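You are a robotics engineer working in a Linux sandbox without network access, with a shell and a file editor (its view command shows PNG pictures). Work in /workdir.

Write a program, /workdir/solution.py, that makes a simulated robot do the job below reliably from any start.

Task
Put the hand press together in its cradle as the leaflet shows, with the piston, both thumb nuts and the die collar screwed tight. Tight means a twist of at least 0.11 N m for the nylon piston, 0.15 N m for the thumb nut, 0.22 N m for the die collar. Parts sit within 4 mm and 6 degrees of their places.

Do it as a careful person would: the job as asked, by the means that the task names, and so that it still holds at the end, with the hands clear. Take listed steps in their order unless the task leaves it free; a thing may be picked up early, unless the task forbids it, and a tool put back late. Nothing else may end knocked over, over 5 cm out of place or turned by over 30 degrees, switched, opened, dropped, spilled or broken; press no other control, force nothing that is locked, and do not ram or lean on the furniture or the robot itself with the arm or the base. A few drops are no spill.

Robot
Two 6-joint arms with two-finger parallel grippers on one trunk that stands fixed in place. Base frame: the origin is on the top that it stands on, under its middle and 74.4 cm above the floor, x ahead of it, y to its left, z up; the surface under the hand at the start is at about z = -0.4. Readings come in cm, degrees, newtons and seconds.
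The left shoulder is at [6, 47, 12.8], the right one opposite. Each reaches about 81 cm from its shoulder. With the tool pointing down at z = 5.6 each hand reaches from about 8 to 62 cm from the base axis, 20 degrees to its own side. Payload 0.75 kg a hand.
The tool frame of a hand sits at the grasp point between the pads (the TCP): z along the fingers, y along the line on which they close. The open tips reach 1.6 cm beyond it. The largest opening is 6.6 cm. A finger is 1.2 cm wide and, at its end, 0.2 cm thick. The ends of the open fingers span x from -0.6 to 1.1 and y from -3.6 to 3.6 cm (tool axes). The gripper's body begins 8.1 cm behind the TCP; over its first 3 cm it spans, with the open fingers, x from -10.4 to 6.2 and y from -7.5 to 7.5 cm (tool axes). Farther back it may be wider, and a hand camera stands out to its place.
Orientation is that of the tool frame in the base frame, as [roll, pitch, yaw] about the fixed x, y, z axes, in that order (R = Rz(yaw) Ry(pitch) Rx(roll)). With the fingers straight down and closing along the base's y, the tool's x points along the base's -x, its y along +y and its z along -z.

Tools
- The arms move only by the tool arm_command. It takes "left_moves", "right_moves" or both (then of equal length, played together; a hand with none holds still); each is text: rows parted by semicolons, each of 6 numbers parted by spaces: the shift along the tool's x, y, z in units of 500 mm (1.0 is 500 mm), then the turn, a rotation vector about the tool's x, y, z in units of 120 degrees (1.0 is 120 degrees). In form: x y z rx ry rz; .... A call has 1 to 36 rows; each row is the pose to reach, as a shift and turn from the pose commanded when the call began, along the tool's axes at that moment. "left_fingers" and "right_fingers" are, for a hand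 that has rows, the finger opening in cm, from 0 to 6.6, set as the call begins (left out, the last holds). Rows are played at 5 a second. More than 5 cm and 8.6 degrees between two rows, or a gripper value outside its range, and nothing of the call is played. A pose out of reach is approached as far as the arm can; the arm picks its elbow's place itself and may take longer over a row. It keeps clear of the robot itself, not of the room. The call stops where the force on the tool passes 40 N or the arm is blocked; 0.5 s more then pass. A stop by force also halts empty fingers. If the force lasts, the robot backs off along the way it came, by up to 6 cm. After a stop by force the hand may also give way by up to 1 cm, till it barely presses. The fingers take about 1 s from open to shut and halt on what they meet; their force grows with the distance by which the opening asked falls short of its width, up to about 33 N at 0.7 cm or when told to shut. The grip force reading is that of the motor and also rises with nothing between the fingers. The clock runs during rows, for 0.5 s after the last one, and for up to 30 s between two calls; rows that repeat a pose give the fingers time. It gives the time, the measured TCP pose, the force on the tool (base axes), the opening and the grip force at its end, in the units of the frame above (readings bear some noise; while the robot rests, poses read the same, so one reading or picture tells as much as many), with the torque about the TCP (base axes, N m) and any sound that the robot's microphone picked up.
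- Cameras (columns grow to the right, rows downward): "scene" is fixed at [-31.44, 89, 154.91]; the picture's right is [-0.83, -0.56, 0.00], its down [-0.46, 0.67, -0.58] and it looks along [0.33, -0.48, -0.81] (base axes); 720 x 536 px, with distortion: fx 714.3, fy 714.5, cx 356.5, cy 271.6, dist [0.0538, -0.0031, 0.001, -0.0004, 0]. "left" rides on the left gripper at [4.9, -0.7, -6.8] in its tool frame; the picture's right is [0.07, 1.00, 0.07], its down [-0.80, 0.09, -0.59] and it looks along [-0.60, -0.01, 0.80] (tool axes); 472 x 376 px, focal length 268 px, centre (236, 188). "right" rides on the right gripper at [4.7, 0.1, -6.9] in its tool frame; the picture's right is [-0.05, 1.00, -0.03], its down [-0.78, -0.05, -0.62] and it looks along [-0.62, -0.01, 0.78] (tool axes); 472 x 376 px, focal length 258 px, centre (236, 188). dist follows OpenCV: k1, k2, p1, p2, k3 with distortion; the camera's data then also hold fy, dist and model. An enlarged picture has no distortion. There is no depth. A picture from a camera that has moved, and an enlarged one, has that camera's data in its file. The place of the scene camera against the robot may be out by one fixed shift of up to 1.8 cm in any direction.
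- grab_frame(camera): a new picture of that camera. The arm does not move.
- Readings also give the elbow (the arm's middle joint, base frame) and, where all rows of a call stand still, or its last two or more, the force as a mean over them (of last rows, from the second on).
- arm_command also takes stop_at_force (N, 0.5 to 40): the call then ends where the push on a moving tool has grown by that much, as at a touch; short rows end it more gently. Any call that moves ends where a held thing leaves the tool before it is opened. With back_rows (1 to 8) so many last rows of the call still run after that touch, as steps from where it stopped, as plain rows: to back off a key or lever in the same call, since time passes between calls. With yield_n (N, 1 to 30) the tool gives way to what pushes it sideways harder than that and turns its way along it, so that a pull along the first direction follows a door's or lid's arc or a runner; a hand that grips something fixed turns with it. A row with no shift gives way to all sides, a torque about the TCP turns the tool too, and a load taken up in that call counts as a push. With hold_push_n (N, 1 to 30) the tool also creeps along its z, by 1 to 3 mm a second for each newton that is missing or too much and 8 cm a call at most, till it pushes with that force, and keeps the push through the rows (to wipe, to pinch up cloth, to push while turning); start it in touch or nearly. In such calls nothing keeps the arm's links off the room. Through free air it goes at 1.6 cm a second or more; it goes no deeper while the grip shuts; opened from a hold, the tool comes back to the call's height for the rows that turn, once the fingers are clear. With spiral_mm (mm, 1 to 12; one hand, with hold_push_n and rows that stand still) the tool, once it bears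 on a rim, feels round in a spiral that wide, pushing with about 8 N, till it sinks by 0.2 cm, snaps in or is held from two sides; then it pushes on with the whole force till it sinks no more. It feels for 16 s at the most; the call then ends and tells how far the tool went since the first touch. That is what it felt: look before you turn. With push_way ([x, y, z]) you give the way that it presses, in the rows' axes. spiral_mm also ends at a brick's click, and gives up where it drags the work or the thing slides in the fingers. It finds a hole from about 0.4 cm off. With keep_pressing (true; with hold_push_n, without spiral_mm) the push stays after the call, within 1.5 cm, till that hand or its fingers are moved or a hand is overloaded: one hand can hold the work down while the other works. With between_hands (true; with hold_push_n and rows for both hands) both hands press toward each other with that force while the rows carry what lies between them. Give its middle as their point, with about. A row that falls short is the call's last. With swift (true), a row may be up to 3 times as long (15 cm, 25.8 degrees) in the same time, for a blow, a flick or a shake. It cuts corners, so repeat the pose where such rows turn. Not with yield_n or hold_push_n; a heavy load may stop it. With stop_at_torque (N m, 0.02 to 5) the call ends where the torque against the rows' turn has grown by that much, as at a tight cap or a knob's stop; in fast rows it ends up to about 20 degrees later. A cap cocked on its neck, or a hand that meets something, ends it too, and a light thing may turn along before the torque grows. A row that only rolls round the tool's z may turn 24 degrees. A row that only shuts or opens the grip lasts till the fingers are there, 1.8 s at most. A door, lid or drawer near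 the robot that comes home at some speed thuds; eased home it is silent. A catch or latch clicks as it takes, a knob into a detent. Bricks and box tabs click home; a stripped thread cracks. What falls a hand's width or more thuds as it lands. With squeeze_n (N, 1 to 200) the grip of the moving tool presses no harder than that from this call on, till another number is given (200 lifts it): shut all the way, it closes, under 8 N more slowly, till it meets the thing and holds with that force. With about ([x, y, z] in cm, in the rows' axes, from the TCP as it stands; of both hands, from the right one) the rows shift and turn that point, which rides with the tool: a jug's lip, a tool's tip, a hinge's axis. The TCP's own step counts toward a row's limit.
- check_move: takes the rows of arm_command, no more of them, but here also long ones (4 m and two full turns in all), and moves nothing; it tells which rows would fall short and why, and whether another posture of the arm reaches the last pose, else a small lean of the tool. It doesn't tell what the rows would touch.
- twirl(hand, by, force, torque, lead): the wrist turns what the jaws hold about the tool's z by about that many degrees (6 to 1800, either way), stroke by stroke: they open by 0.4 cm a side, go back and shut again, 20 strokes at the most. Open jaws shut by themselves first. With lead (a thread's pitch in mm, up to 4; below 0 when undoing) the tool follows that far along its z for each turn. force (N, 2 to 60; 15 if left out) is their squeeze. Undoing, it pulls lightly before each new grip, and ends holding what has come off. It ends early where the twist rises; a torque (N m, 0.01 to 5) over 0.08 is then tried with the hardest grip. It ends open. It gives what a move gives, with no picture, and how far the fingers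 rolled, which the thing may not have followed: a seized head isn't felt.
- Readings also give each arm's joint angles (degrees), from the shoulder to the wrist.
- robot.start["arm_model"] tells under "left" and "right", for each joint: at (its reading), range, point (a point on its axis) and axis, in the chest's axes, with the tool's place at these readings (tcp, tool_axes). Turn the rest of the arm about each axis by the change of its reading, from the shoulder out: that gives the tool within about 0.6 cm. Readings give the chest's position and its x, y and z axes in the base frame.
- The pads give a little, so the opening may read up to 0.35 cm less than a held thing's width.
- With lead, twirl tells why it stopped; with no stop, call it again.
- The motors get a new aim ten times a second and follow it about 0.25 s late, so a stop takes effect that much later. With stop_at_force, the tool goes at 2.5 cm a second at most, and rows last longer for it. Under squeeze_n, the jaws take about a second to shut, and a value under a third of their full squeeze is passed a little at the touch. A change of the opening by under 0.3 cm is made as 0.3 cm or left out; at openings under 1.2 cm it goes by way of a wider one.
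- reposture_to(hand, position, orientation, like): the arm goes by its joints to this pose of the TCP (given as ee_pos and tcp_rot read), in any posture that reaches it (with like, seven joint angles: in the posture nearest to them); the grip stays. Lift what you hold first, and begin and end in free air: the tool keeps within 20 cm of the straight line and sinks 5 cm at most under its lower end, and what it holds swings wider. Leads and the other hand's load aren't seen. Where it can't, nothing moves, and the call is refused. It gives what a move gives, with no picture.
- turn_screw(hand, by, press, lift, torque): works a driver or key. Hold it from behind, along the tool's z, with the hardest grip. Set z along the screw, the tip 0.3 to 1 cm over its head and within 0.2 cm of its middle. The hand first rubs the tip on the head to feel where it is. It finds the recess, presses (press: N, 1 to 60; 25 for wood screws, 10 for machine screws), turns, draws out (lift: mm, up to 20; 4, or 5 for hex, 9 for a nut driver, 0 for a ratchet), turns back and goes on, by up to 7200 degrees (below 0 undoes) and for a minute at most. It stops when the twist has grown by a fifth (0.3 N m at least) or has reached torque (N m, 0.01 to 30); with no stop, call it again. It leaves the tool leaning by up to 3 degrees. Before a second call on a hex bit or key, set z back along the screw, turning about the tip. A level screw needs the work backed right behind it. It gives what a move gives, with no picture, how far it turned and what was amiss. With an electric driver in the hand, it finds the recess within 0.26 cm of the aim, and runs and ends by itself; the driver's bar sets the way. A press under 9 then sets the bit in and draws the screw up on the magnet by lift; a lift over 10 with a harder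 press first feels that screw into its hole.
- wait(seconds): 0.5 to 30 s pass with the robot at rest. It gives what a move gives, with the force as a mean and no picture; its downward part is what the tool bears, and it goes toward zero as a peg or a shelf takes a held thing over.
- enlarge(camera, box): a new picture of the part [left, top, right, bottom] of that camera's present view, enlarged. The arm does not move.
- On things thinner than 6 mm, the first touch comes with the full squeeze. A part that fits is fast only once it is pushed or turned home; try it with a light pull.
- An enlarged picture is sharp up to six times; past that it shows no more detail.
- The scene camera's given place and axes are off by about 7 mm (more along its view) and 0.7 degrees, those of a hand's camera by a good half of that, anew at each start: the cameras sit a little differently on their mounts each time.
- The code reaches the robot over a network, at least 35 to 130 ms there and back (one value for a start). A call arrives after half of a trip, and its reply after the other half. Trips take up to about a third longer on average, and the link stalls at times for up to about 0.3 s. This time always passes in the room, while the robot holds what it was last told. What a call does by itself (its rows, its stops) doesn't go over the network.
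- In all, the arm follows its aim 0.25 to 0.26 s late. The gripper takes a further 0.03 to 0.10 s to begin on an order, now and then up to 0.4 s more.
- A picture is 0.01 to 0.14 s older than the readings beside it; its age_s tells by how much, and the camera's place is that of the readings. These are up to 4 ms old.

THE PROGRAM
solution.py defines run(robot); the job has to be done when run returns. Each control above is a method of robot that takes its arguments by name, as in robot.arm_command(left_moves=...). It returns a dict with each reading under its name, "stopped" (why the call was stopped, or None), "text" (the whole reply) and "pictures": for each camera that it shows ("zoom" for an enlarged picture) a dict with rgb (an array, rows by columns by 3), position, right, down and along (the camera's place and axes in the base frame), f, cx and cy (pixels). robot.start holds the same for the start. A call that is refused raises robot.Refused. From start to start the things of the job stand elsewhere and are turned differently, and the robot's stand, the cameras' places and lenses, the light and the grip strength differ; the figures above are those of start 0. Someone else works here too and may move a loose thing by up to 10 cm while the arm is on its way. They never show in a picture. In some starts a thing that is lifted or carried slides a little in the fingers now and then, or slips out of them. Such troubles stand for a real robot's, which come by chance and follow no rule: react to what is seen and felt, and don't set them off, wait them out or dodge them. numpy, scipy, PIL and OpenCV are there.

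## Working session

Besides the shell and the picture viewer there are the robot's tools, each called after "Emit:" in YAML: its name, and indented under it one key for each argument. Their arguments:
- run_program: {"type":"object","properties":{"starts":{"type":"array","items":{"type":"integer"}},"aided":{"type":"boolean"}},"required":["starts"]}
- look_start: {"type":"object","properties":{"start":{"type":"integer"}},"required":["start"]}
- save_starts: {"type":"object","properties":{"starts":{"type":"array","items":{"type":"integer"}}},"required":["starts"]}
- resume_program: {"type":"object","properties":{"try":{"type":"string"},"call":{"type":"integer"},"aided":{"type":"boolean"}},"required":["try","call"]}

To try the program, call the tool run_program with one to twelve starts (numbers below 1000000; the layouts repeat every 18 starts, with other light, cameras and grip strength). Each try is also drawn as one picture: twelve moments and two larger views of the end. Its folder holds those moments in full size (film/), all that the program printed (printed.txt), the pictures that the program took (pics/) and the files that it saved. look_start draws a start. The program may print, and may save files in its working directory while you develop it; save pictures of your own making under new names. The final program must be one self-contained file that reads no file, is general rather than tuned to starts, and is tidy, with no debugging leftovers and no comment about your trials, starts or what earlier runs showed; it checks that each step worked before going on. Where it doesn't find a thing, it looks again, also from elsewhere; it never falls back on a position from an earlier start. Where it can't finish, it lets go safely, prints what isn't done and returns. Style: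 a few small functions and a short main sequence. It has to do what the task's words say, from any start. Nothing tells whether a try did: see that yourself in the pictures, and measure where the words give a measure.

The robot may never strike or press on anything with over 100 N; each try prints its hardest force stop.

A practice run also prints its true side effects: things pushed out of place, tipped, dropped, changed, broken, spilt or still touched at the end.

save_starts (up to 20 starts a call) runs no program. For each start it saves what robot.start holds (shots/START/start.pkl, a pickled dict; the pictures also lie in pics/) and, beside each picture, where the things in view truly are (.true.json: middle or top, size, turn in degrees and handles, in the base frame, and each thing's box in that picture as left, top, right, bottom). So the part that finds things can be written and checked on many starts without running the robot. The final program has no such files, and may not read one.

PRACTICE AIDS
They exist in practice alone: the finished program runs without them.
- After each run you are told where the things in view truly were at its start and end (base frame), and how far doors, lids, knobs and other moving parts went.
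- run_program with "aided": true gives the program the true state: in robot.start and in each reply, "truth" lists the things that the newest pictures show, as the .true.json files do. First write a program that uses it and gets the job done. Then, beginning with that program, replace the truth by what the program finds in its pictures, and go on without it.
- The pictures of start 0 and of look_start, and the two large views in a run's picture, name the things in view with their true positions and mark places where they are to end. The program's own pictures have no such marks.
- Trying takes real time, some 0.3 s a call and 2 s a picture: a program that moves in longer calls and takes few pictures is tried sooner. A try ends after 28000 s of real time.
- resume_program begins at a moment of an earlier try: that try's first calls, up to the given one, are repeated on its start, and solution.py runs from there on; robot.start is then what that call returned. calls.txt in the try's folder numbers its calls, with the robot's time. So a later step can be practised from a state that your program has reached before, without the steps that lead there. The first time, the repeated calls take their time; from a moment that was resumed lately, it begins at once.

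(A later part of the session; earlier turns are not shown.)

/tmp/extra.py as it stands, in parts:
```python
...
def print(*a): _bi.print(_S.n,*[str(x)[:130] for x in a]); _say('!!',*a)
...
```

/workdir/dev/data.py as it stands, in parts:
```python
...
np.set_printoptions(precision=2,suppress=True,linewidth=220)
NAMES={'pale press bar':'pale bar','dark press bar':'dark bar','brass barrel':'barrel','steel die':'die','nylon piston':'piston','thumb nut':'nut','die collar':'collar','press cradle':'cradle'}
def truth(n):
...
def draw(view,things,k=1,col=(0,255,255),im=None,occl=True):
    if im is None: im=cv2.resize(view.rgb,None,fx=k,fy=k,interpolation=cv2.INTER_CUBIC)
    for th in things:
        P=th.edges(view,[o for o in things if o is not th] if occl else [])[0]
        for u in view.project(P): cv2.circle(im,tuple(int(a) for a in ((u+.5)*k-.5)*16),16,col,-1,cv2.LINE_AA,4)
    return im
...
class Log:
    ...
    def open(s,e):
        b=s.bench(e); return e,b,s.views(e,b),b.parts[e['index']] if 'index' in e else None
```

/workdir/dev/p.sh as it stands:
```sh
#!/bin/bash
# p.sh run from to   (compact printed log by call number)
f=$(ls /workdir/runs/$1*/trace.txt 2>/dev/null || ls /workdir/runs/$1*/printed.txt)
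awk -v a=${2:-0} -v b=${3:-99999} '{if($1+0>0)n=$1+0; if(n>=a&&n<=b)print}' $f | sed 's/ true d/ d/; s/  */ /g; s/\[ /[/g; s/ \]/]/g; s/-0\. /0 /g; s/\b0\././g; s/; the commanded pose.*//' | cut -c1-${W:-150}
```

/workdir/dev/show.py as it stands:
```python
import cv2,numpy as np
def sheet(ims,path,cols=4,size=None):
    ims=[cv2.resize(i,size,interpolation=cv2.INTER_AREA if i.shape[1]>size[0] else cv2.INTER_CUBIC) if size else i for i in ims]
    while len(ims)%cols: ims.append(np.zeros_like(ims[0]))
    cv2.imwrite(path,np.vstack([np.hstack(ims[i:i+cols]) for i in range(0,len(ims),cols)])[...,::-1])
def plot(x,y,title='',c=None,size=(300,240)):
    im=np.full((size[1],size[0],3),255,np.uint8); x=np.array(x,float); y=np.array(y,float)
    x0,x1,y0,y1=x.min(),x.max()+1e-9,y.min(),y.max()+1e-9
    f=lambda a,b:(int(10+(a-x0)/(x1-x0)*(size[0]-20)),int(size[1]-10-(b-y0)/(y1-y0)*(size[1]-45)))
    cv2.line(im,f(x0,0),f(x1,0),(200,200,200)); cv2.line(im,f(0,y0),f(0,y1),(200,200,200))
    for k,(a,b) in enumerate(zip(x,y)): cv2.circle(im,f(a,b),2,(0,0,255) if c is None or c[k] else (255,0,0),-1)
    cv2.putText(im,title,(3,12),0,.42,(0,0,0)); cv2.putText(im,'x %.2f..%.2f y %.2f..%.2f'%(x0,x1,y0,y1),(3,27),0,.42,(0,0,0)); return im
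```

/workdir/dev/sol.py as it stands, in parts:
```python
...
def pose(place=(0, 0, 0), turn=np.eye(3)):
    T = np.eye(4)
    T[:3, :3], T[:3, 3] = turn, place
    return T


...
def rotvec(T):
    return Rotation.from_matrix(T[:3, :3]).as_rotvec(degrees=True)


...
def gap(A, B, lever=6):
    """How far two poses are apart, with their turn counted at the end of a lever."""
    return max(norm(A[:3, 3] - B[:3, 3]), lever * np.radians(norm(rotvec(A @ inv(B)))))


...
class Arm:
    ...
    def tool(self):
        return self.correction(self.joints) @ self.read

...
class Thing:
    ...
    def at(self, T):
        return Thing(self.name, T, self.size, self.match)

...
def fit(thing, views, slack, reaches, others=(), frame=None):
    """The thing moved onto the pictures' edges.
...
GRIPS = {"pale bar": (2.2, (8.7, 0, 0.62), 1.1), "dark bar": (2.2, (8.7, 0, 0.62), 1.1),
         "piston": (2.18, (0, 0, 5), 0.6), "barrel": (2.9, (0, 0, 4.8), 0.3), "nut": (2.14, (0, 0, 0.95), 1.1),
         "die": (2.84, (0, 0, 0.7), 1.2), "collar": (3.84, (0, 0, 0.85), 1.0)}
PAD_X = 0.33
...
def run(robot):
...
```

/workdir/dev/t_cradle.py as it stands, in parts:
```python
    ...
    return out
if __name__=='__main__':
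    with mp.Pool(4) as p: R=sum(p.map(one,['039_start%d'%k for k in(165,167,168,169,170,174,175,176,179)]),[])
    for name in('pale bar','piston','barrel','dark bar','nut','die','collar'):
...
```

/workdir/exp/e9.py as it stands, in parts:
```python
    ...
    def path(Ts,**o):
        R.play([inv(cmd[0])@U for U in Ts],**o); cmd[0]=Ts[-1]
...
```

```bash
cd /workdir && for r in 165 166 167 168 169 170 171 174 175 176 177 179; do W=125 dev/p.sh 039_start$r | grep -B4 "did not get round" | grep -v "^--" | grep -v "!!" | sed "s/^/$r /"; done
```

```text
167 1578 1983 pick left die lean 0 strain 2.0
167 1582 1990 home 0 [-.02 -.1 .08] [-.2 . .1] elbow 82
167 1583 1990 see l die 1 m0.84 at [15.03 .27 .48] moved [.01 -.03 -.03] tilt .9 d[.2 0 .2] tilt 0 yaw -128.0
167 1592 2001 sink 2.88 True [.11 -.48 -2.91] push 4
167 1609 2029 pick left die lean 0 strain 2.1
167 1613 2035 home 0 [-.03 -.07 .05] [.3 . .1] elbow 82
167 1614 2035 see l die 1 m0.88 at [15.04 .26 .47] moved [.01 -.03 -.04] tilt 1.0 d[.2 0 .2] tilt 0 yaw -128.0
167 1622 2044 sink 2.85 True [.12 -.39 -2.82] push 3
167 1749 2203 pick right collar lean 0 strain 1.9
167 1753 2210 home 0 [-.03 -.09 -.01] [-.3 .4 -.3] elbow 104
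167 1754 2210 see r collar 1 m0.67 at [35.32 -20.73 1.39] moved [-.02 .04 -.] tilt .8 d[.1 -.1 .2] tilt 0 yaw -113.0
167 1762 2219 sink 2.79 True [.38 .42 -2.85] push 3
168 1007 1108 pick right nut lean 0 strain .1
168 1011 1115 home 0 [-.1 .03 .09] [.3 .2 .] elbow 118
168 1012 1115 see r nut 1 m0.63 at [36.38 -61.67 -.27] moved [.02 -.04 -.16] tilt 4.3 d[-.9 -.3 -.1] tilt 0 yaw -77.0
168 1020 1125 sink 2.89 True [.53 -.26 -2.86] push 3
168 1038 1155 pick right nut lean 0 strain .1
168 1042 1162 home 0 [.03 .04 -.02] [.1 .4 -.] elbow 118
168 1043 1162 see r nut 1 m0.70 at [36.35 -61.66 -.21] moved [0 -.03 -.08] tilt 1.1 d[-1. -.3 -.] tilt 0 yaw -77.0
168 1052 1173 sink 2.78 True [.39 -.23 -2.84] push 3
175 1409 1738 pick right nut lean 0 strain .7
175 1413 1745 home 0 [-.07 -.11 .03] [-.4 .2 .1] elbow 121
175 1414 1745 see r nut 1 m0.76 at [23.82 -20.73 1.46] moved [.04 .03 -.06] tilt 1.8 d[-.4 .1 .1] tilt 0 yaw -156.0
175 1422 1754 sink 2.83 True [.29 .54 -2.79] push 3
175 1784 2271 pick right die lean 0 strain 1.8
175 1788 2278 home 0 [.07 .08 .1] [.2 -.1 .5] elbow 140
175 1789 2278 see r die 1 m0.93 at [18.94 -28.15 .78] moved [.02 .03 -.04] tilt .6 d[-.3 .1 .1] tilt 0 yaw 73.0
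175 1797 2288 sink 2.90 True [.25 .38 -2.91] push 3
175 1923 2479 pick right collar lean 0 strain 1.2
175 1927 2486 home 0 [.1 .07 .05] [.2 -.2 -.] elbow 134
175 1928 2486 see r collar 1 m0.79 at [28.11 -33.49 1.61] moved [-.02 . .02] tilt .9 d[-.3 .1 .1] tilt 0 yaw 108.0
175 1936 2496 sink 2.85 True [.39 .24 -2.89] push 3
179  360 453 pick left piston lean 0 strain .0
179  364 464 home 0 [.04 -.12 .03] [-.3 . -.1] elbow 116
179  365 464 see l piston 1 m0.71 at [21.53 17.53 2.75] moved [.06 . -.06] tilt .3 d[.3 -.1 .1] tilt 0 yaw -156.0
179  373 474 sink 2.83 True [.23 -.38 -2.88] push 3
179 1894 2538 pick right collar lean 0 strain 3.0
179 1898 2547 home 0 [.07 0 .18] [0 -.2 .] elbow 140
179 1899 2547 see r collar 1 m0.67 at [23.71 -33.36 1.01] moved [-.01 -.02 .12] tilt .7 d[.3 -.1 .2] tilt 0 yaw -107.0
179 1907 2557 sink 2.98 True [.38 .32 -3.01] push 3
```

```bash
cd /workdir && cat dev/calls.py; python3 dev/calls.py 039_start168 1007 1020; python3 dev/calls.py 039_start175 1409 1422
```

```text
from data import *
L=Log(sys.argv[1]); a,z=map(int,sys.argv[2:4]); b=L.bench([e for e in L.ev if e['kind']=='state'][0]); A={x.side:x for x in b.arms}
for e in L.ev:
    if e['kind']=='call' and a<=e['n']<=z:
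        arm=A[e['side']]; r=e['reply']; arm.take(r); s=e['side']
        print(e['n'],'/'.join(e['where'][-2:]),e['rows'],'cmd',np.round(e['last'][[0,1,2,5]],2),*e['opts'].values(),'at',arm.tool[:3,3],'w%.0f'%arm.wrist,'lean%.1f'%(180-tilt(arm.tool)),'o%.2f'%arm.opening,'g%.0f'%r[s+'_grasp_force'],'F',np.round(r[s+'_ft_force']).astype(int),'tw%.2f'%arm.twist,(r['stopped'] or '')[:50])
1008 go/roll 9 cmd [  0.     0.     0.   122.75] at [ 36.42 -61.59   4.85] w4 lean0.5 o6.60 g0 F [2 0 1] tw0.05 
1009 pick/grip 4 cmd [0. 0. 0. 0.] 200 3.133676163501511 at [ 36.37 -61.57   4.84] w4 lean0.3 o3.09 g0 F [-2  1  0] tw0.05 
1010 move/follow 3 cmd [-0.35 -0.04  0.28  0.04] at [ 36.49 -61.61   4.57] w4 lean0.5 o3.09 g0 F [-6  3  0] tw0.03 
1011 move/follow 5 cmd [-0.21 -0.03  0.59 -0.07] at [ 36.56 -61.76   4.08] w4 lean0.7 o3.09 g0 F [-3  3  1] tw-0.02 
1013 sink/follow 3 cmd [ 0.01  0.02  0.4  -0.03] at [ 36.71 -61.81   3.64] w4 lean0.6 o3.09 g0 F [-3  1  2] tw-0.02 
1014 sink/follow 3 cmd [ 0.01  0.02  0.4  -0.03] at [ 36.89 -61.96   3.46] w4 lean0.3 o3.09 g0 F [ 0 -1  3] tw-0.02 
1015 sink/follow 3 cmd [ 0.02  0.02  0.4  -0.03] at [ 37.   -62.01   3.14] w4 lean0.1 o3.09 g0 F [ 1 -1  3] tw-0.01 
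1016 sink/follow 3 cmd [ 0.02  0.02  0.4  -0.03] at [ 37.03 -62.04   2.66] w4 lean0.1 o3.09 g0 F [1 0 3] tw-0.04 
1017 sink/follow 3 cmd [ 0.02  0.02  0.4  -0.03] at [ 37.14 -62.09   2.27] w4 lean0.1 o3.09 g0 F [ 1 -1  3] tw-0.05 
1018 sink/follow 3 cmd [ 0.02  0.02  0.4  -0.03] at [ 37.14 -62.1    1.85] w4 lean0.1 o3.09 g0 F [ 1 -1  2] tw-0.02 
1019 sink/follow 3 cmd [ 0.02  0.02  0.4  -0.03] at [ 37.16 -62.12   1.41] w4 lean0.2 o3.09 g0 F [0 0 2] tw-0.01 
1020 sink/follow 3 cmd [ 0.01  0.01  0.22 -0.01] at [ 37.09 -62.02   1.22] w4 lean0.2 o3.09 g0 F [0 0 3] tw-0.05 
1410 go/roll 8 cmd [   0.      0.      0.   -118.06] at [ 23.84 -20.91   6.65] w3 lean0.9 o6.58 g0 F [2 2 1] tw0.03 
1411 pick/grip 4 cmd [0. 0. 0. 0.] 200 3.0984983029766373 at [ 23.84 -20.92   6.64] w3 lean0.9 o3.09 g0 F [-1 -1  1] tw-0.03 
1412 move/follow 3 cmd [-0.42  0.14  0.44 -0.57] at [ 23.95 -20.81   6.04] w3 lean0.5 o3.09 g0 F [-3 -4 -1] tw0.00 
1413 move/follow 4 cmd [-0.28  0.16  0.42 -0.28] at [ 23.92 -20.59   5.64] w2 lean0.8 o3.09 g0 F [-2 -5  1] tw-0.01 
1415 sink/follow 3 cmd [-0.   -0.01  0.4   0.01] at [ 24.01 -20.37   5.4 ] w2 lean0.4 o3.09 g0 F [ 0 -3  1] tw0.04 
1416 sink/follow 3 cmd [ 0.   -0.01  0.4   0.01] at [ 24.13 -20.21   5.13] w2 lean0.2 o3.09 g0 F [-1 -1  3] tw0.04 
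1417 sink/follow 3 cmd [ 0.   -0.01  0.4   0.01] at [ 24.21 -20.1    4.87] w2 lean0.1 o3.09 g0 F [0 0 2] tw0.06 
1418 sink/follow 3 cmd [ 0.   -0.01  0.4   0.01] at [ 24.21 -20.05   4.46] w2 lean0.2 o3.09 g0 F [1 1 4] tw0.04 
1419 sink/follow 3 cmd [ 0.01 -0.01  0.4   0.01] at [ 24.21 -20.12   4.02] w2 lean0.1 o3.09 g0 F [1 1 3] tw0.06 
1420 sink/follow 3 cmd [ 0.   -0.01  0.4   0.01] at [ 24.22 -20.07   3.64] w2 lean0.2 o3.09 g0 F [1 2 4] tw0.06 
1421 sink/follow 3 cmd [ 0.01 -0.01  0.4   0.01] at [ 24.24 -20.06   3.21] w2 lean0.1 o3.09 g0 F [1 0 4] tw0.02 
1422 sink/follow 3 cmd [ 0.   -0.01  0.4   0.01] at [ 24.21 -20.05   2.85] w2 lean0.1 o3.09 g0 F [0 1 3] tw0.08 
```

```bash
cd /workdir && W=140 dev/p.sh 039_start167 270 345; echo; W=140 dev/p.sh 039_start171 345 410; python3 dev/calls.py 039_start167 312 322; echo;  W=140 dev/p.sh 039_start170 200 380
```

```text
 284 284 see l cradle 3 m0.78 at [26.01 9.82 4.57] moved [.02 0 -.] tilt .3 d[.3 -.1 .2] tilt 0 yaw -87.0
 284 284 see l pale bar 3 m0.85 at [25.96 9.93 5.45] moved [-.02 .1 -.05] tilt .8 d[.3 -.1 .2] tilt 0 yaw -87.0
 284 284 finish pale bar True [.11 0 -.05] tilt .8 yaw -.0
 284 284 ===== piston real 526
 284 284 attempt
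 293 303 see r piston 3 m0.66 at [44.42 -33.48 1.71] moved [.04 -.01 .02] tilt 104.5 d[.1 -.3 .2] tilt 105 yaw 28.0
 293 303 pick right piston lean 65 strain 5.5
 300 318 home 0 [-.01 0 -.07] [-.1 .1 .1] elbow 61
 301 318 see r piston 1 m0.79 at [44.47 -33.45 1.62] moved [.04 .03 -.08] tilt 105.4 d[.2 -.2 .1] tilt 105 yaw 28.0
 311 330 sink 2.73 False [.08 .01 -2.65] push 14
 318 338 hand piston m0.61 open -.22 shift [-.09 .02 .07] turn [0 . .1] d[.2 -.2 .1] tilt 105 yaw -22.0
 318 338 !! piston: the right arm has no clear way
 318 338 attempt
 326 355 hand piston m0.56 open -.22 shift [0 .04 -.04] turn [. -.5 -.1] d[.2 -.2 .2] tilt 2 yaw -119.0
 331 362 sink 1.48 False [.18 .13 -.89] push 15
 333 365 set down piston [33.18 -41.97 3.29]
 341 378 see r piston 3 m0.61 at [33.03 -42. 3.3] moved [-.16 -.04 .] tilt .1 d[. -.2 .2] tilt 0 yaw -118.0
 341 378 pick right piston lean 0 strain .1
 345 387 home 0 [.01 -.08 -.07] [.1 -.2 -.1] elbow 128

 352 401 sink 2.96 True [-.12 -.08 -3.12] push 2
 356 405 hand piston m0.61 open -.19 shift [-.11 . .09] turn [. .9 .1] d[.3 .3 -.3] tilt 96 yaw 140.0
 361 420 hand piston m0.66 open -.19 shift [.02 -.03 -.1] turn [0 -.6 -.] d[-.1 0 .2] tilt 2 yaw -93.0
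 365 425 sink 1.53 False [.08 . -.6] push 13
 368 431 set down piston [11.95 -8.98 2.41]
 368 431 attempt
 387 456 see l pale bar 3 m0.83 at [23.01 3.74 4.68] moved [-.01 0 -.01] tilt .9 d[-.3 .1 -.] tilt 0 yaw -94.0
 387 456 !! piston: the left arm has no clear way
 387 456 attempt
 402 463 see l pale bar 3 m0.80 at [23.01 3.76 4.72] moved [. .02 .03] tilt 1.1 d[-.3 .2 .] tilt 0 yaw -94.0
 410 473 see l piston 3 m0.54 at [11.92 -8.91 2.7] moved [-.04 .07 .29] tilt .2 d[-.3 .1 .1] tilt 0 yaw -92.0
 410 473 pick left piston lean 0 strain 3.4
312 move/follow 3 cmd [ 0.23  0.   -0.29 -0.01] at [ 45.48 -32.87   1.9 ] w-7 lean39.3 o3.29 g0 F [ 2  1 11] tw0.08 
313 move/follow 3 cmd [ 0.2   0.   -0.24 -0.01] at [ 45.46 -32.88   1.92] w-7 lean39.3 o3.29 g0 F [3 1 6] tw0.06 
314 move/follow 3 cmd [ 0.14  0.   -0.17 -0.01] at [ 45.45 -32.88   1.93] w-7 lean39.4 o3.29 g0 F [2 0 3] tw0.05 
315 pick/grip 4 cmd [0. 0. 0. 0.] 200 0.0 at [ 45.45 -32.93   1.96] w-7 lean39.4 o2.13 g33 F [0 0 0] tw-0.03 
316 move/follow 5 cmd [ 1.91  0.01 -2.31 -0.1 ] at [ 45.06 -33.04   3.64] w-7 lean41.3 o2.13 g33 F [ 0  0 -6] tw-0.01 
317 move/follow 3 cmd [ 0.66  0.01 -0.75 -0.03] at [ 44.97 -33.06   4.61] w-7 lean41.3 o2.13 g33 F [ 1  0 -5] tw0.01 
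319 empty_hands/grip 4 cmd [0. 0. 0. 0.] 200 0.0 at [ 44.97 -33.06   4.61] w-7 lean41.3 o2.13 g33 F [ 1  0 -5] tw0.01 
321 move/follow 4 cmd [ 2.91  0.03 -3.29 -0.15] at [ 45.03 -33.03   9.07] w-8 lean41.3 o2.13 g33 F [ 0  0 -5] tw0.02 
322 go/travel 25 cmd [  6.68   1.85   3.74 -44.1 ] at [ 37.3  -35.07  11.04] w-73 lean52.7 o2.13 g33 F [ 9 -1 -1] tw-0.01 

 206 241 sink 2.90 True [.05 -.2 -3.03] push 3
 212 244 hand pale bar m0.63 open .17 shift [.06 .02 -1.09] turn [0 -6.4 -.3] d[-.2 -.2 1.] tilt 1 yaw 80.0
 219 253 hand pale bar m0.62 open .17 shift [-.03 .04 1.16] turn [0 6.6 -.3] d[0 -.2 -.2] tilt 7 yaw -87.0
 223 253 see l cradle 1 m0.62 at [24.91 8.03 4.56] moved [.01 .02 .16] tilt .6 d[-.1 -.2 -.] tilt 0 yaw -87.0
 229 274 home 4 [-.02 -.06 .16] [-.1 -.2 -.3] elbow 109
 233 274 hand pale bar m0.65 open .17 shift [.04 -.02 .02] turn [-.1 .4 .1] d[. -.2 -.2] tilt 1 yaw -87.0
 239 282 sink 2.18 True [-.03 -.02 -2.33] push 3
 243 282 hand pale bar m0.68 open .17 shift [.8 -.01 -.19] turn [.3 -1. .] d[-.1 .7 .] tilt 1 yaw -87.0
 252 294 sink 3.48 False [-.01 -.1 -3.02] push 19
 253 302 stir [-.01 .01 -.05] push 17
 254 303 sink .49 False [. . .] push 19
 255 310 stir [-.02 -.02 -.06] push 16
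 256 311 sink .42 False [-.01 0 .] push 23
 260 311 hand pale bar m0.64 open .17 shift [.1 .04 -.31] turn [.8 -1.9 -.] d[-.1 .7 -.] tilt 2 yaw -87.0
 260 311 lower pale bar False height .58
 267 318 hand pale bar m0.71 open .17 shift [-.05 .02 .03] turn [.1 .5 -.3] d[0 .6 .] tilt 1 yaw -87.0
 271 318 see l cradle 1 m0.72 at [24.93 8.02 4.58] moved [.03 .01 .18] tilt .8 d[-.1 -.2 -.] tilt 0 yaw -87.0
 274 327 home 1 [-.05 -.03 -.02] [.2 .1 .] elbow 106
 278 327 hand pale bar m0.74 open .17 shift [.01 .02 .03] turn [-.1 .2 .1] d[-.1 .7 -.] tilt 1 yaw -87.0
 283 335 sink 2.00 True [.07 .01 -1.98] push 4
 287 335 hand pale bar m0.70 open .17 shift [.06 -.09 -.34] turn [-.1 -2.5 .3] d[-.1 .6 -.1] tilt 2 yaw -87.0
 295 346 sink 3.82 False [-.02 -.15 -2.48] push 17
 296 353 stir [. .01 -.13] push 10
 297 354 sink 1.30 False [. . .] push 14
 298 361 stir [-.01 -.01 -.03] push 13
 299 362 sink 1.29 False [. . .] push 15
 303 362 hand pale bar m0.80 open .17 shift [.14 .05 -.96] turn [. -7. -.5] d[-.2 .7 .1] tilt 8 yaw -87.0
 303 362 lower pale bar False height 2.13
 310 369 hand pale bar m0.79 open .17 shift [-.06 .03 .07] turn [.1 .5 -.1] d[-.1 .5 .2] tilt 1 yaw -87.0
 314 369 see l cradle 1 m0.68 at [24.86 8.16 4.28] moved [-.04 .14 -.12] tilt 1.6 d[-.1 0 -.3] tilt 0 yaw -87.0
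 316 374 home 0 [-.04 0 -.11] [.1 0 .] elbow 100
 320 374 hand pale bar m0.80 open .17 shift [-.73 .02 .46] turn [. 3.3 -.1] d[0 0 -.4] tilt 2 yaw -87.0
 320 374 lower pale bar False height 4.65
 327 380 hand pale bar m0.82 open .17 shift [.03 .01 -.33] turn [. -2. -.] d[0 -.1 -.] tilt 2 yaw -87.0
 331 380 see l cradle 1 m0.67 at [24.92 8.06 4.53] moved [.03 .04 .13] tilt .9 d[-.1 -.1 -.1] tilt 0 yaw -87.0
 336 398 home 3 [.01 -.02 .14] [. . .] elbow 102
 340 398 hand pale bar m0.83 open .17 shift [-.08 -.06 .43] turn [. 2.7 .2] d[0 -.1 -.5] tilt 1 yaw -87.0
 340 398 lower pale bar False height 5.05
 347 403 hand pale bar m0.84 open .17 shift [.09 .02 -.38] turn [. -2.3 -.1] d[0 -.1 -.1] tilt 2 yaw -87.0
 351 403 see l cradle 1 m0.67 at [24.91 8.07 4.52] moved [.02 .05 .12] tilt .9 d[-.1 -.1 -.1] tilt 0 yaw -87.0
 355 417 home 2 [0 -.01 -.17] [.1 -.1 .] elbow 103
 359 417 hand pale bar m0.80 open .17 shift [-.03 -.02 .23] turn [.1 1.5 .3] d[-.1 -.1 -.3] tilt 1 yaw -87.0
 359 417 lower pale bar False height 4.95
 366 422 hand pale bar m0.82 open .17 shift [.04 .03 -.38] turn [. -2.5 -.2] d[. 0 .2] tilt 1 yaw -87.0
 370 422 see l cradle 1 m0.68 at [24.92 8.02 4.55] moved [.02 . .15] tilt .7 d[-.1 -.2 -.] tilt 0 yaw -87.0
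 372 428 home 0 [.04 .01 -.05] [.1 . .] elbow 102
 376 428 hand pale bar m0.84 open .17 shift [-.05 -.02 .32] turn [.1 2.2 .2] d[0 0 -.2] tilt 2 yaw -87.0
 376 428 lower pale bar False height 4.98
 376 428 !! pale bar: the pale bar does not go on
 376 428 attempt
```

```bash
cd /workdir && cat dev/see.py; W=140 dev/p.sh 039_start170 158 206; for r in 165 166 167 168 169 171 174 175 176 177 179; do W=125 dev/p.sh 039_start$r | grep -m3 "hand pale" | sed "s/^/$r /"; done; python3 dev/see.py 039_start170 233 "pale bar" 243 "pale bar" 310 "pale bar" 320 "pale bar"
```

```text
from data import *
# see.py run n name [run n name ...]
ims=[]; a=sys.argv[1:]
for run,n,name in zip(a[::3],a[1::3],a[2::3]):
    e,b,views,th=Log(run).get(int(n),name); r=th.at(e['result'][0])
    ims+=[crop(v,[r],400,1.25) for v in views]
sheet(ims,'/tmp/a.png',3)
 158 171 scan 30
 158 171 survey table -.33 size 1.006 real 500 crad .69 (25,8) t0 | dark .75 (39,42) t0 | pale .68 (26,45) t0 | barr .81 (39,-20) t1 | pist 
 158 171 ===== pale bar real 500
 158 171 attempt
 174 210 see l cradle 3 m0.65 at [24.89 8.02 4.41] moved [.02 -.05 -.02] tilt .7 d[-.1 -.2 -.2] tilt 0 yaw -87.0
 189 222 see l pale bar 3 m0.69 at [26.32 45.45 3.08] moved [.02 .05 -.01] tilt .1 d[-.3 -.1 -.1] tilt 0 yaw 80.0
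 190 222 pick left pale bar lean 0 strain .4
 194 230 home 0 [.06 .04 .1] [-.1 -.2 -.2] elbow 142
 198 230 see l pale bar 1 m0.60 at [26.31 45.36 3.07] moved [-.01 -.1 -.01] tilt .5 d[-.3 -.2 -.1] tilt 0 yaw 80.0
 206 241 sink 2.90 True [.05 -.2 -3.03] push 3
165  196 217 hand pale bar m0.80 open .17 shift [.01 .07 -.03] turn [.1 -.4 -.4] d[.2 .1 .1] tilt 1 yaw 84.0
165  204 227 hand pale bar m0.77 open .17 shift [-.04 -.02 .05] turn [-.2 .1 .2] d[.3 0 .1] tilt 15 yaw 134.0
165  278 302 hand pale bar m0.46 open .17 shift [-.04 -.04 .02] turn [.8 -.4 .1] d[.3 .1 -.2] tilt 3 yaw 134.0
166  195 225 hand pale bar m0.72 open .17 shift [-.05 .04 -.14] turn [-.2 -.9 -.] d[.4 .3 .] tilt 1 yaw 103.0
166  202 234 hand pale bar m0.49 open .17 shift [.03 .01 .06] turn [.2 .2 -.] d[.2 .3 .1] tilt 1 yaw 99.0
166  273 305 hand pale bar m0.69 open .13 shift [.02 .16 .11] turn [.4 .4 -1.] d[.3 .1 -.1] tilt 1 yaw 99.0
167  212 235 hand pale bar m0.65 open .18 shift [0 .03 .11] turn [-.3 .4 -.2] d[.6 -.1 .2] tilt 1 yaw 96.0
167  219 245 hand pale bar m0.87 open .18 shift [.02 -.03 .01] turn [0 .3 .1] d[.3 -.1 .2] tilt 1 yaw -87.0
167  229 249 hand pale bar m0.87 open .18 shift [.01 0 .01] turn [.1 0 -.] d[.3 -.1 .2] tilt 0 yaw -87.0
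168  196 221 hand pale bar m0.75 open .18 shift [-.05 .05 -.07] turn [.4 -.7 -.2] d[.1 -.2 -.1] tilt 1 yaw 126.0
168  203 230 hand pale bar m0.78 open .18 shift [.04 .01 .03] turn [.3 .1 -.1] d[. -.2 .] tilt 1 yaw 99.0
168  275 311 hand pale bar m0.69 open .18 shift [.03 -.01 .04] turn [-.3 . -.1] d[-.2 .1 -.2] tilt 1 yaw 99.0
169  213 252 hand pale bar m0.70 open .20 shift [0 .03 -.04] turn [.2 . -.2] d[-.5 .3 .2] tilt 2 yaw 91.0
169  219 260 hand pale bar m0.66 open .20 shift [-.03 -.02 .05] turn [-.1 .2 .1] d[-.2 .3 .2] tilt 1 yaw 90.0
169  229 264 hand pale bar m0.74 open .20 shift [.04 -.01 -.04] turn [.2 .1 -.] d[-.2 .3 .2] tilt 0 yaw 91.0
171  213 235 hand pale bar m0.59 open .18 shift [-.09 .07 .2] turn [-.4 .5 -.3] d[-.5 .2 -.1] tilt 1 yaw 99.0
171  220 244 hand pale bar m0.76 open .18 shift [.03 .01 .03] turn [.4 .4 -.1] d[-.3 .2 -.1] tilt 1 yaw -93.0
171  234 264 hand pale bar m0.78 open .18 shift [0 -.02 .04] turn [.1 .3 .] d[-.3 .2 -.1] tilt 1 yaw -93.0
174  211 233 hand pale bar m0.67 open .20 shift [.13 -.02 .06] turn [-.2 . .2] d[0 -.4 .1] tilt 1 yaw -103.0
174  218 242 hand pale bar m0.72 open .20 shift [-.09 .01 .] turn [.5 .4 -.1] d[0 -.2 -.1] tilt 1 yaw 73.0
174  229 250 hand pale bar m0.76 open .20 shift [.02 0 .] turn [.2 . -.1] d[0 -.2 -.1] tilt 1 yaw 73.0
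175  211 240 hand pale bar m0.66 open .14 shift [.06 -.02 .07] turn [-.2 -.1 .2] d[-.5 .2 -.] tilt 1 yaw -111.0
175  255 275 hand pale bar m0.70 open .16 shift [-.01 .09 .04] turn [0 .2 -.1] d[-.5 .2 .1] tilt 1 yaw -110.0
175  260 280 hand pale bar m0.62 open .16 shift [-.06 -.01 .02] turn [.5 . -.2] d[-.5 .2 .] tilt 15 yaw -114.0
176  197 235 hand pale bar m0.78 open .17 shift [-.05 .01 .06] turn [.4 .1 .2] d[.1 .1 .3] tilt 1 yaw 100.0
176  205 249 hand pale bar m0.73 open .17 shift [.02 0 .01] turn [.1 .1 -.] d[-.2 .1 .6] tilt 0 yaw 96.0
176  277 329 hand pale bar m0.75 open .17 shift [-.05 .05 .23] turn [.6 1.2 .] d[. -.4 .1] tilt 1 yaw 96.0
177  218 270 hand pale bar m0.74 open .19 shift [.01 -.02 -.07] turn [-.1 -.3 -.1] d[.2 -.1 .] tilt 1 yaw 97.0
177  261 314 hand pale bar m0.72 open .19 shift [-.02 -.03 -.05] turn [-.1 -.1 -.1] d[.3 -.1 -.] tilt 1 yaw 97.0
177  270 324 hand pale bar m0.70 open .19 shift [.01 .04 .04] turn [.2 .2 -.1] d[.1 . -.] tilt 1 yaw 102.0
179  212 258 hand pale bar m0.65 open .19 shift [.02 .04 .02] turn [.2 -.1 .] d[.3 . .1] tilt 1 yaw -75.0
179  218 266 hand pale bar m0.84 open .19 shift [-.06 . .02] turn [.2 .2 -.1] d[.3 -.1 .1] tilt 1 yaw -115.0
179  230 279 hand pale bar m0.85 open .19 shift [. -.02 .03] turn [.2 .1 -.1] d[.3 -.2 .] tilt 0 yaw -115.0Traceback (most recent call last):
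  File "/workdir/dev/see.py", line 5, in <module>
    e,b,views,th=Log(run).get(int(n),name); r=th.at(e['result'][0])
                 ~~~^^^^^
  File "/workdir/dev/data.py", line 58, in __init__
    s.ev=list(events(run)); s.start=s.ev[0]['start']; s.run=run
                                    ~~~~^^^
IndexError: list index out of range
```

View /tmp/a.png

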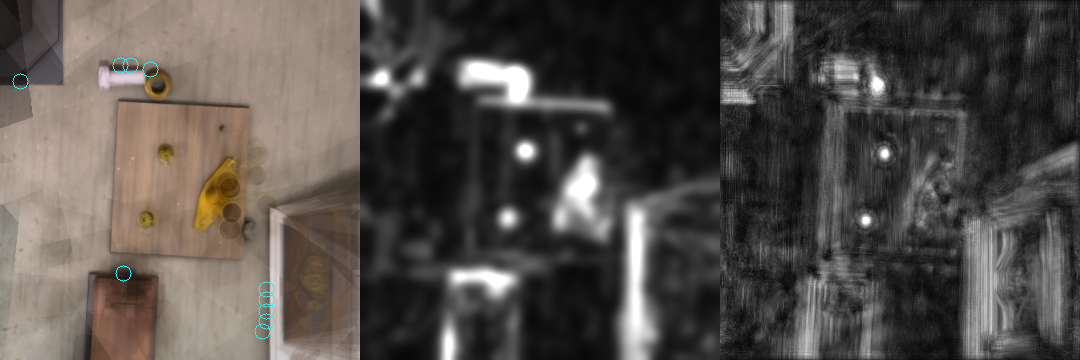

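```bash
cd /workdir && R=039_start170; python3 dev/see.py $R 212 "pale bar" $R 219 "pale bar" $R 233 "pale bar" $R 243 "pale bar" $R 310 "pale bar" $R 320 "pale bar"
```

```text
(no output)
```

View /tmp/a.png

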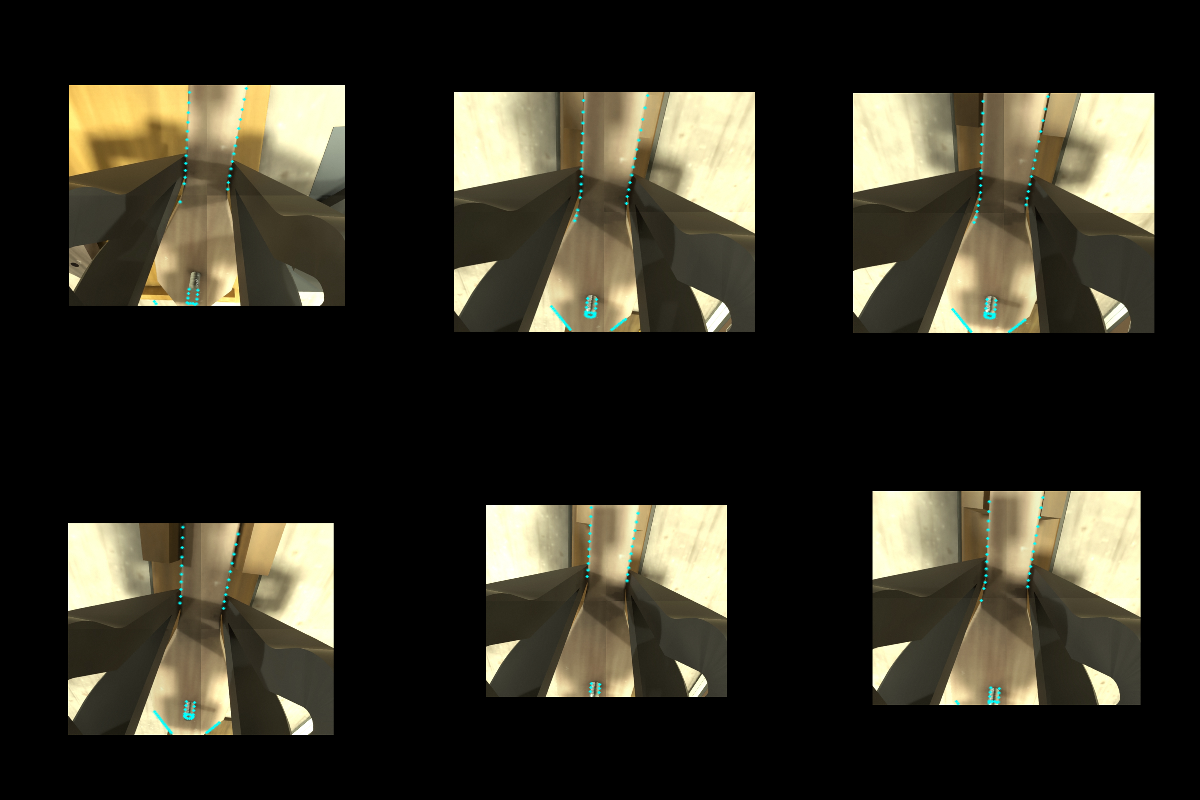

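```bash
cd /workdir && cat > dev/t_spin.py <<'E'
from data import *
ims=[]
for k in (165,166,167,168,169,170,171,174,175,176,177,179):
    L=Log('039_start%d'%k); last=None; row=''
    for e in L.ev:
        if e['kind']=='load' and e['state']['parts'][e['index']][0].endswith(' bar'):
            e,b,views,th=L.open(e); v=views[0]; r=th.at(e['result'][0]); h=inv(v.tool)@r.pose; h0=inv(v.tool)@th.pose
            key=(th.name,h[0,3]>0,v.arm.side)
            if key!=last:
                row+='\n%d %s %s %s:'%(k,th.name[:4],'+' if key[1] else '-',key[2][0]); last=key
                if k in(167,169,179): ims.append(cv2.resize(draw(v,[r]),(472,376)))
            row+=' %d(%.1f %.0f)'%(100*e['result'][1],h[0,3]-h0[0,3],rotvec(h@inv(h0))[1])
    print('\n'.join(x[:230] for x in row.replace('-0.0','0').replace('0.0','0').replace('-0)','0)').split('\n')[1:]))
sheet(ims[:6],'/tmp/a.png',3)
E
python3 dev/t_spin.py
```

```text
165 pale - l: 79(0 0) 77(0 0)
165 pale - r: 46(-0.1 0) 73(0 0) 78(0 0) 81(0 0) 83(-0.1 0)
165 dark - l: 84(0.1 0) 83(0 0)
165 dark - r: 89(0 -1) 88(0 0) 89(0 0) 90(0 0) 87(-0.1 -4) 89(0 2)
166 pale - l: 72(-0.1 -1) 49(0 0)
166 pale - r: 68(0 0) 73(0 3) 76(0 0) 71(0 0) 72(0 0)
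166 dark - l: 90(-0.1 -1) 91(0 6)
166 dark - r: 86(0 1) 86(0 0) 85(0 0) 86(0 0) 86(-0.1 -3) 83(0 3)
167 pale - l: 65(0 0) 86(0 0) 86(0 0) 85(0 0) 85(0 0)
167 dark - l: 86(0.1 0) 76(0 0) 75(0 0) 76(0 0) 77(0 -5) 77(0 6)
168 pale - l: 74(-0.1 -1) 78(0 0)
168 pale - r: 69(0 0) 73(0 0) 69(0.1 0) 73(0 0) 68(0.1 0) 80(-0.2 0) 76(0 0)
168 dark - l: 81(-0.1 -1) 77(0 0)
168 dark - r: 79(0 -1) 79(0 0) 83(0 0) 86(0 -1) 81(-0.1 -3) 82(0 4) 79(0 2) 67(0 0) 71(0 0) 78(0 -2) 76(-0.1 -3) 74(0 5)
169 pale - l: 70(0 0) 65(0 0) 73(0 0) 77(0 0) 84(-0.1 0)
169 dark - l: 86(0.1 0) 78(0 0) 79(0 0) 80(0 -1) 80(0 -7) 82(0 6) 82(0 0)
170 pale - l: 63(-0.1 -6) 62(0.1 7) 65(0 0) 67(0.8 -1) 63(0.1 -2) 70(0 1) 73(0 0) 70(0 -3) 80(0 -7) 78(-0.1 1) 80(-0.7 3) 81(0 -2) 83(0 3) 83(0 -2) 80(0 1) 82(0 -3) 83(0 2) 63(0 1) 57(-0.1 0) 64(0 0) 68(0 0) 71(0.7 -1) 74(0 0)
170 dark - l: 85(0.1 0) 76(0 0) 79(0.1 0) 81(-0.1 -1) 81(0 -4) 79(0 3)
171 pale - l: 58(-0.1 1) 76(0 0) 78(0 0) 75(0 0) 79(-0.1 0)
171 dark - l: 83(0 0) 69(-0.1 0) 72(0 0) 73(-0.1 0) 75(0 -4) 71(-0.1 3) 71(0 5) 70(0 4) 72(0 0) 74(-0.1 -2) 72(-0.2 -5) 66(0.2 7)
174 pale - l: 66(0.1 0) 72(-0.1 0) 75(0 0) 73(0 0) 70(0.1 1)
174 dark - l: 82(0.1 0) 69(0.1 6) 65(0 0) 71(-0.1 -3) 71(0 1) 64(0 3)
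175 pale - l: 65(0.1 0) 70(0 0) 62(-0.1 0) 71(0 1) 73(0 0) 77(0 0) 74(0 0) 69(0 0)
175 dark - l: 83(0 0) 74(0 9) 77(0 0) 77(0 -1) 80(-0.1 -1) 75(0.1 3)
176 pale - l: 77(0 0) 73(0 0)
176 pale - r: 75(0 1) 70(0 0) 76(0 0) 75(0 0) 73(0 0) 67(0 -1)
176 dark - l: 81(0 0) 89(0 0)
176 dark - r: 81(-0.1 1) 82(0 0) 85(0 0) 82(0 0) 79(-0.1 -5) 78(0 6)
177 pale - l: 73(0 0) 71(0 0) 70(0 0) 65(-0.1 -1) 79(0 0) 87(0.1 4) 79(0 0) 87(0.1 3) 85(0 0) 87(0.2 4) 85(0 0) 82(0 0) 85(0 1) 84(0 0)
177 dark - l: 87(0 0) 76(0 0) 78(0 3) 80(0 0) 79(0 0) 76(-0.1 -3) 80(0 2)
177 dark - r: 88(0.1 6) 87(0.8 17) 79(0.2 4) 22(0.1 1) 79(0.2 3) 86(-0.1 0) 83(0 1) 86(0 0) 84(0.1 1) 84(0 0) 83(0.1 1) 84(0 0) 84(0.1 1) 81(0.1 1) 82(0.1 1) 80(-0.1 0) 84(0.1 0) 86(0 0) 85(-0.1 -6) 85(0 5)
179 pale - l: 65(0 0) 83(-0.1 0) 85(0 0) 78(0.1 0) 84(0 0)
179 dark - l: 84(0 0) 83(0 0) 80(0 0) 84(0 -1) 85(-0.1 -5) 85(0.1 5) 83(0.3 13) 87(0 0) 86(0.2 5) 82(0 1) 86(0 3) 86(0 0) 84(0 -2) 86(-0.1 -5) 86(0.1 7)
```

View /tmp/a.png

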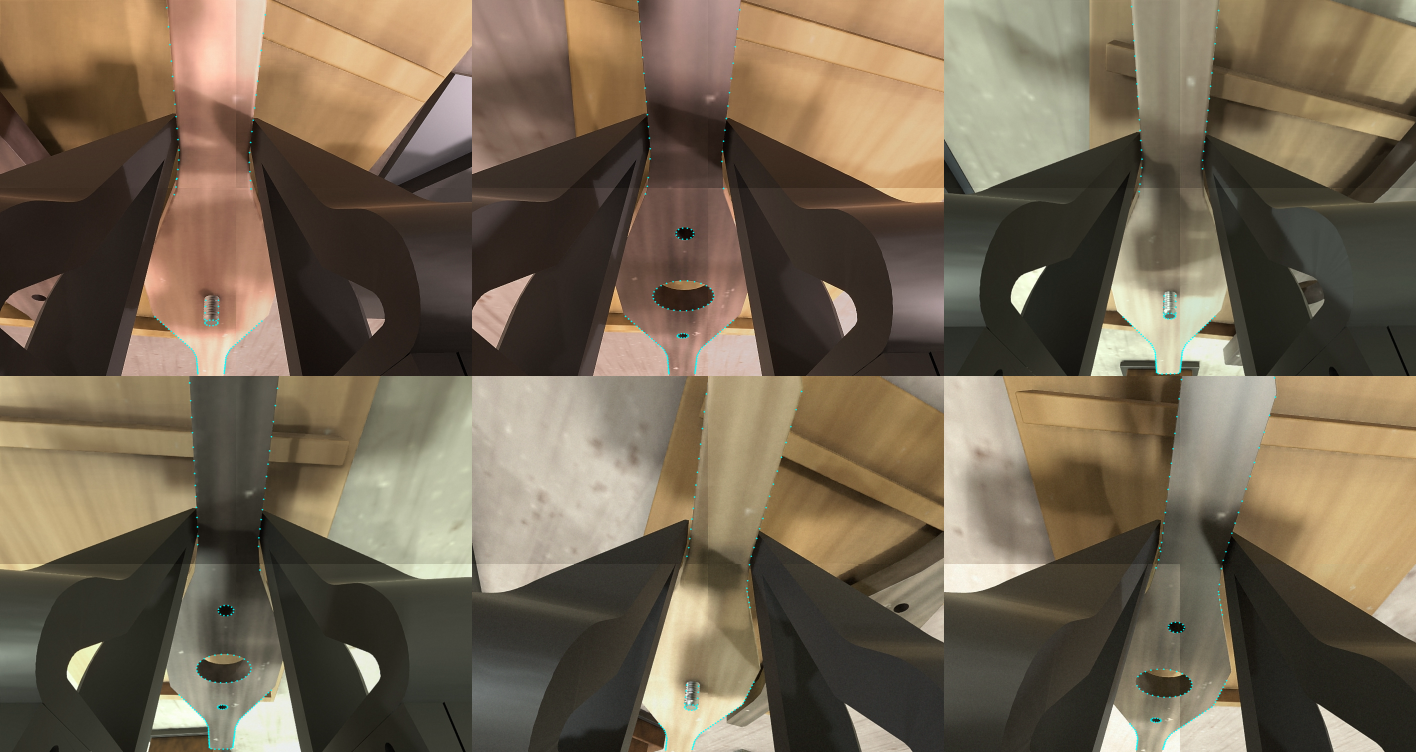

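```bash
cd /workdir && cat > dev/t_slip.py <<'E'
from data import *
import multiprocessing as mp
cv2.setNumThreads(1)
W={'pale bar':'pale','dark bar':'dark','barrel':'barrel','die':'steel','piston':'piston','nut':'nut','collar':'collar','cradle':'cradle'}
def one(run):
    L=Log(run); out=[]; N=0
    for e in L.ev:
        if e['kind']=='load':
            e,b,views,th=L.open(e); v=views[0]; r=th.at(e['result'][0]); N+=1
            pad=v.tool@pose((PAD_X,0,GRIPS[th.name][2])); D=inv(pad)@r.pose@inv(th.pose)@pad
            p=fit(th,views,[0.15, 0.05, 0.1, 0.7, 4, 1, 0.001], [0.6, 0.4, 0.2, 0.15, 0.15],frame=pad); P=inv(pad)@p.pose@inv(th.pose)@pad
            if norm(D[:3,3])>.25 or gap(p.pose,r.pose,1)>.15:
                ts=[t for t in e['state']['truth'] if W[th.name] in t['name']]
                t=min(ts,key=lambda t:norm(r.middle-t['centre'])) if ts else dict(centre=r.middle*np.nan)
                out.append('%s %4d %-8s plain m%.2f %s %3.0f d%s | multi m%.2f %s %3.0f d%s'%(run[:3]+run[-4:],e['state']['n'],th.name,p.match,P[[0,2],3].round(1),rotvec(P)[1],(p.middle-t['centre']).round(1),e['result'][1],D[[0,2],3].round(1),rotvec(D)[1],(r.middle-t['centre']).round(1)))
    return out,N
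if __name__=='__main__':
    runs=[os.path.basename(os.path.dirname(f)) for f in sorted(glob.glob('/workdir/runs/%s*/log0.pkl'%sys.argv[1]))]
    with mp.Pool(4) as p: R=p.map(one,runs)
    print('\n'.join(sum([r[0] for r in R],[])).replace('-0. ','0').replace('0. ','0').replace('0.','.').replace('  ',' '),sum(r[1] for r in R))
E
python3 dev/t_slip.py '03[6-9]'
```

```text
039t165 785 dark bar plain m.27 [0 .1] -0 d[ .4 .2 -.7] | multi m.88 [-.1 0] -4 d[ .3 .3 -.1]
039t166 883 dark bar plain m.22 [-.1 -.1]  2 d[0 .2 .8] | multi m.92 [-.1 0]  6 d[.2 .2 .1]
039t167 746 dark bar plain m.27 [0 .1] -1 d[ .1 -.1 -.6] | multi m.78 [0 .] -5 d[ .2 0 .1]
039t167 755 dark bar plain m.33 [-.2 -.1] -0 d[ .2 -.2 1.2] | multi m.78 [ 0-.]  6 d[ .3 -.1 .1]
039t168 319 pale bar plain m.70 [ 0-.] -0 d[-.3 -.3 -.1] | multi m.80 [-.2 0]  0 d[-.3 -.1 -.2]
039t168 902 dark bar plain m.45 [ 0 -.2] -0 d[-.4 0 .7] | multi m.75 [ 0-.]  5 d[-.3 -.1 -.2]
039t169 373 piston  plain m.56 [.2 .3] -2 d[-.3 .2 .3] | multi m.57 [.2 .3] -2 d[-.3 .2 .3]
039t169 668 dark bar plain m.29 [0 .2] -0 d[-.2 .3 -1. ] | multi m.80 [0 .1] -7 d[-.2 .3 .2]
039t169 674 dark bar plain m.30 [ .4 -.2] -0 d[-.2 .9 1.4] | multi m.83 [-.1 -.1]  6 d[-.2 .3 .3]
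039t170 208 pale bar plain m.59 [0 .] -0 d[-.2 -.1 -.1] | multi m.63 [-.1 -.1] -6 d[-.2 -.2 1. ]
039t170 215 pale bar plain m.50 [-.1 0]  1 d[-.1 -.4 .9] | multi m.62 [.1 .1]  7 d[0 -.2 -.2]
039t170 239 pale bar plain m.64 [0 .] -0 d[-.1 -.1 -.2] | multi m.68 [ .8 0] -1 d[-.1 .7 0]
039t170 299 pale bar plain m.38 [0 .1] -0 d[-.2 .6 -1. ] | multi m.80 [-.1 0] -7 d[-.2 .7 .1]
039t170 306 pale bar plain m.79 [-.1 0]  2 d[0 .5 0] | multi m.79 [0-.]  1 d[-.1 .5 .2]
039t170 316 pale bar plain m.76 [-.1 0]  1 d[-.1 .5 0] | multi m.80 [-.6 0]  3 d[0 0 -.4]
039t170 323 pale bar plain m.70 [0 .1]  0 d[0 0 -.4] | multi m.82 [0-.] -2 d[0 -.1 0]
039t170 343 pale bar plain m.71 [0.] -1 d[0 -.1 -.4] | multi m.84 [ 0-.] -2 d[0 -.1 -.1]
039t170 362 pale bar plain m.73 [0 .1]  0 d[ 0 0 -.5] | multi m.82 [-.1 0] -3 d[ 0 0 .1]
039t170 479 pale bar plain m.68 [0.]  0 d[-.1 -.2 -.2] | multi m.71 [ .7 0] -1 d[-.1 .6 0]
039t171 762 dark bar plain m.29 [ 0 -.3] -0 d[-.4 .1 -.4] | multi m.76 [0.] -4 d[-.2 .1 -.1]
039t171 768 dark bar plain m.29 [0.] -0 d[-.4 .2 .5] | multi m.71 [-.1 0]  3 d[-.2 0 -.1]
039t171 835 dark bar plain m.31 [-.2 -.1]  0 d[-.4 0 .9] | multi m.71 [-.1 0]  5 d[-.3 .1 0]
039t171 841 dark bar plain m.32 [0 -.2]  0 d[-.2 .2 .6] | multi m.70 [-.1 0]  4 d[-.2 .2 -.1]
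039t171 869 dark bar plain m.35 [.1 0]  1 d[-.4 .2 -1.1] | multi m.73 [0 .] -5 d[-.3 .1 -.1]
039t171 875 dark bar plain m.25 [0.] -1 d[-.2 .3 1.1] | multi m.66 [0 -.1]  7 d[-.2 .1 0]
039t174 316 piston  plain m.47 [0 -.2]  3 d[-.3 .3 -.3] | multi m.74 [0 -.5]  3 d[-.3 .2 .1]
039t174 769 dark bar plain m.27 [ .2 0] -1 d[ .2 -.2 .8] | multi m.70 [0-.]  6 d[-.1 -.2 -.1]
039t174 802 dark bar plain m.33 [-.1 -.1]  1 d[-.1 -.3 .4] | multi m.65 [0-.]  3 d[-.1 -.2 0]
039t175 492 piston  plain m.60 [0 .3] -0 d[-.5 .3 .4] | multi m.60 [0 .3] -0 d[-.5 .3 .4]
039t175 802 dark bar plain m.25 [-.1 -.2]  2 d[-.5 .2 1.4] | multi m.74 [-.2 0]  9 d[-.5 .2 .1]
039t176 906 dark bar plain m.39 [0 .]  2 d[-.2 -.4 -.9] | multi m.80 [0 .] -5 d[-.1 -.4 .2]
039t176 915 dark bar plain m.45 [0 -.1]  3 d[0 -.4 .7] | multi m.78 [0-.]  6 d[-.1 -.3 .2]
039t177 350 pale bar plain m.57 [0 -.1]  2 d[ 0 -.2 .2] | multi m.88 [ 0-.]  4 d[0 -.1 0]
039t177 370 pale bar plain m.49 [-.1 -.1]  1 d[ 0 -.2 .4] | multi m.87 [0.]  3 d[0 -.1 0]
039t177 392 pale bar plain m.37 [0 -.1]  1 d[0 -.1 .6] | multi m.88 [ 0 -.1]  4 d[ 0 -.1 0]
039t177 726 barrel  plain m.79 [0 .6] -0 d[0 0 .2] | multi m.84 [0 .6]  0 d[0 0 .1]
039t177 855 dark bar plain m.39 [-.1 .1] -0 d[ 0 -.1 -.4] | multi m.77 [0-.] -3 d[ 0 -.1 .1]
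039t177 928 dark bar plain m.27 [ .2 -.2]  1 d[-.3 -.2 1. ] | multi m.88 [0 -.1]  6 d[0 0 .1]
039t177 934 dark bar plain m.21 [ 0 -.1]  0 d[-.1 .2 2.8] | multi m.88 [-.1 -.1] 17 d[00 .]
039t177 949 dark bar plain m.30 [0 -.1] -0 d[ .2 -.1 .8] | multi m.79 [-.1 0]  4 d[ 0 0-.]
039t177 1139 dark bar plain m.22 [.2 .1]  1 d[-.3 -.2 -1.1] | multi m.86 [0 .1] -6 d[0 0 .1]
039t177 1146 dark bar plain m.33 [0 -.1]  1 d[-.1 -.1 .7] | multi m.85 [ 0 -.1]  5 d[ 0 -.1 .1]
039t179 414 piston  plain m.62 [0 .3] -1 d[ .2 -.1 .2] | multi m.62 [0 .3] -1 d[ .2 -.1 .2]
039t179 759 dark bar plain m.24 [ .1 0]  1 d[ .1 .1 -.7] | multi m.85 [0 .] -5 d[ .3 -.1 .1]
039t179 765 dark bar plain m.32 [ .1 -.1]  2 d[.2 .1 .6] | multi m.86 [ 0-.]  5 d[ .3 0 0]
039t179 832 dark bar plain m.23 [ .1 -.2]  0 d[ .1 -.3 2.2] | multi m.83 [0 -.1] 13 d[ .2 -.2 .1]
039t179 850 dark bar plain m.23 [-.1 -.2]  0 d[ .2 -.3 1.1] | multi m.86 [-.1 0]  5 d[ .3 -.1 .1]
039t179 996 dark bar plain m.27 [-.1 -.1]  3 d[ .2 .1 -1. ] | multi m.87 [0 .] -5 d[ .2 -.1 .1]
039t179 1001 dark bar plain m.24 [-.1 0] -0 d[ 0 0 1.2] | multi m.87 [ 0 -.1]  7 d[ .1 -.1 .1] 871
```

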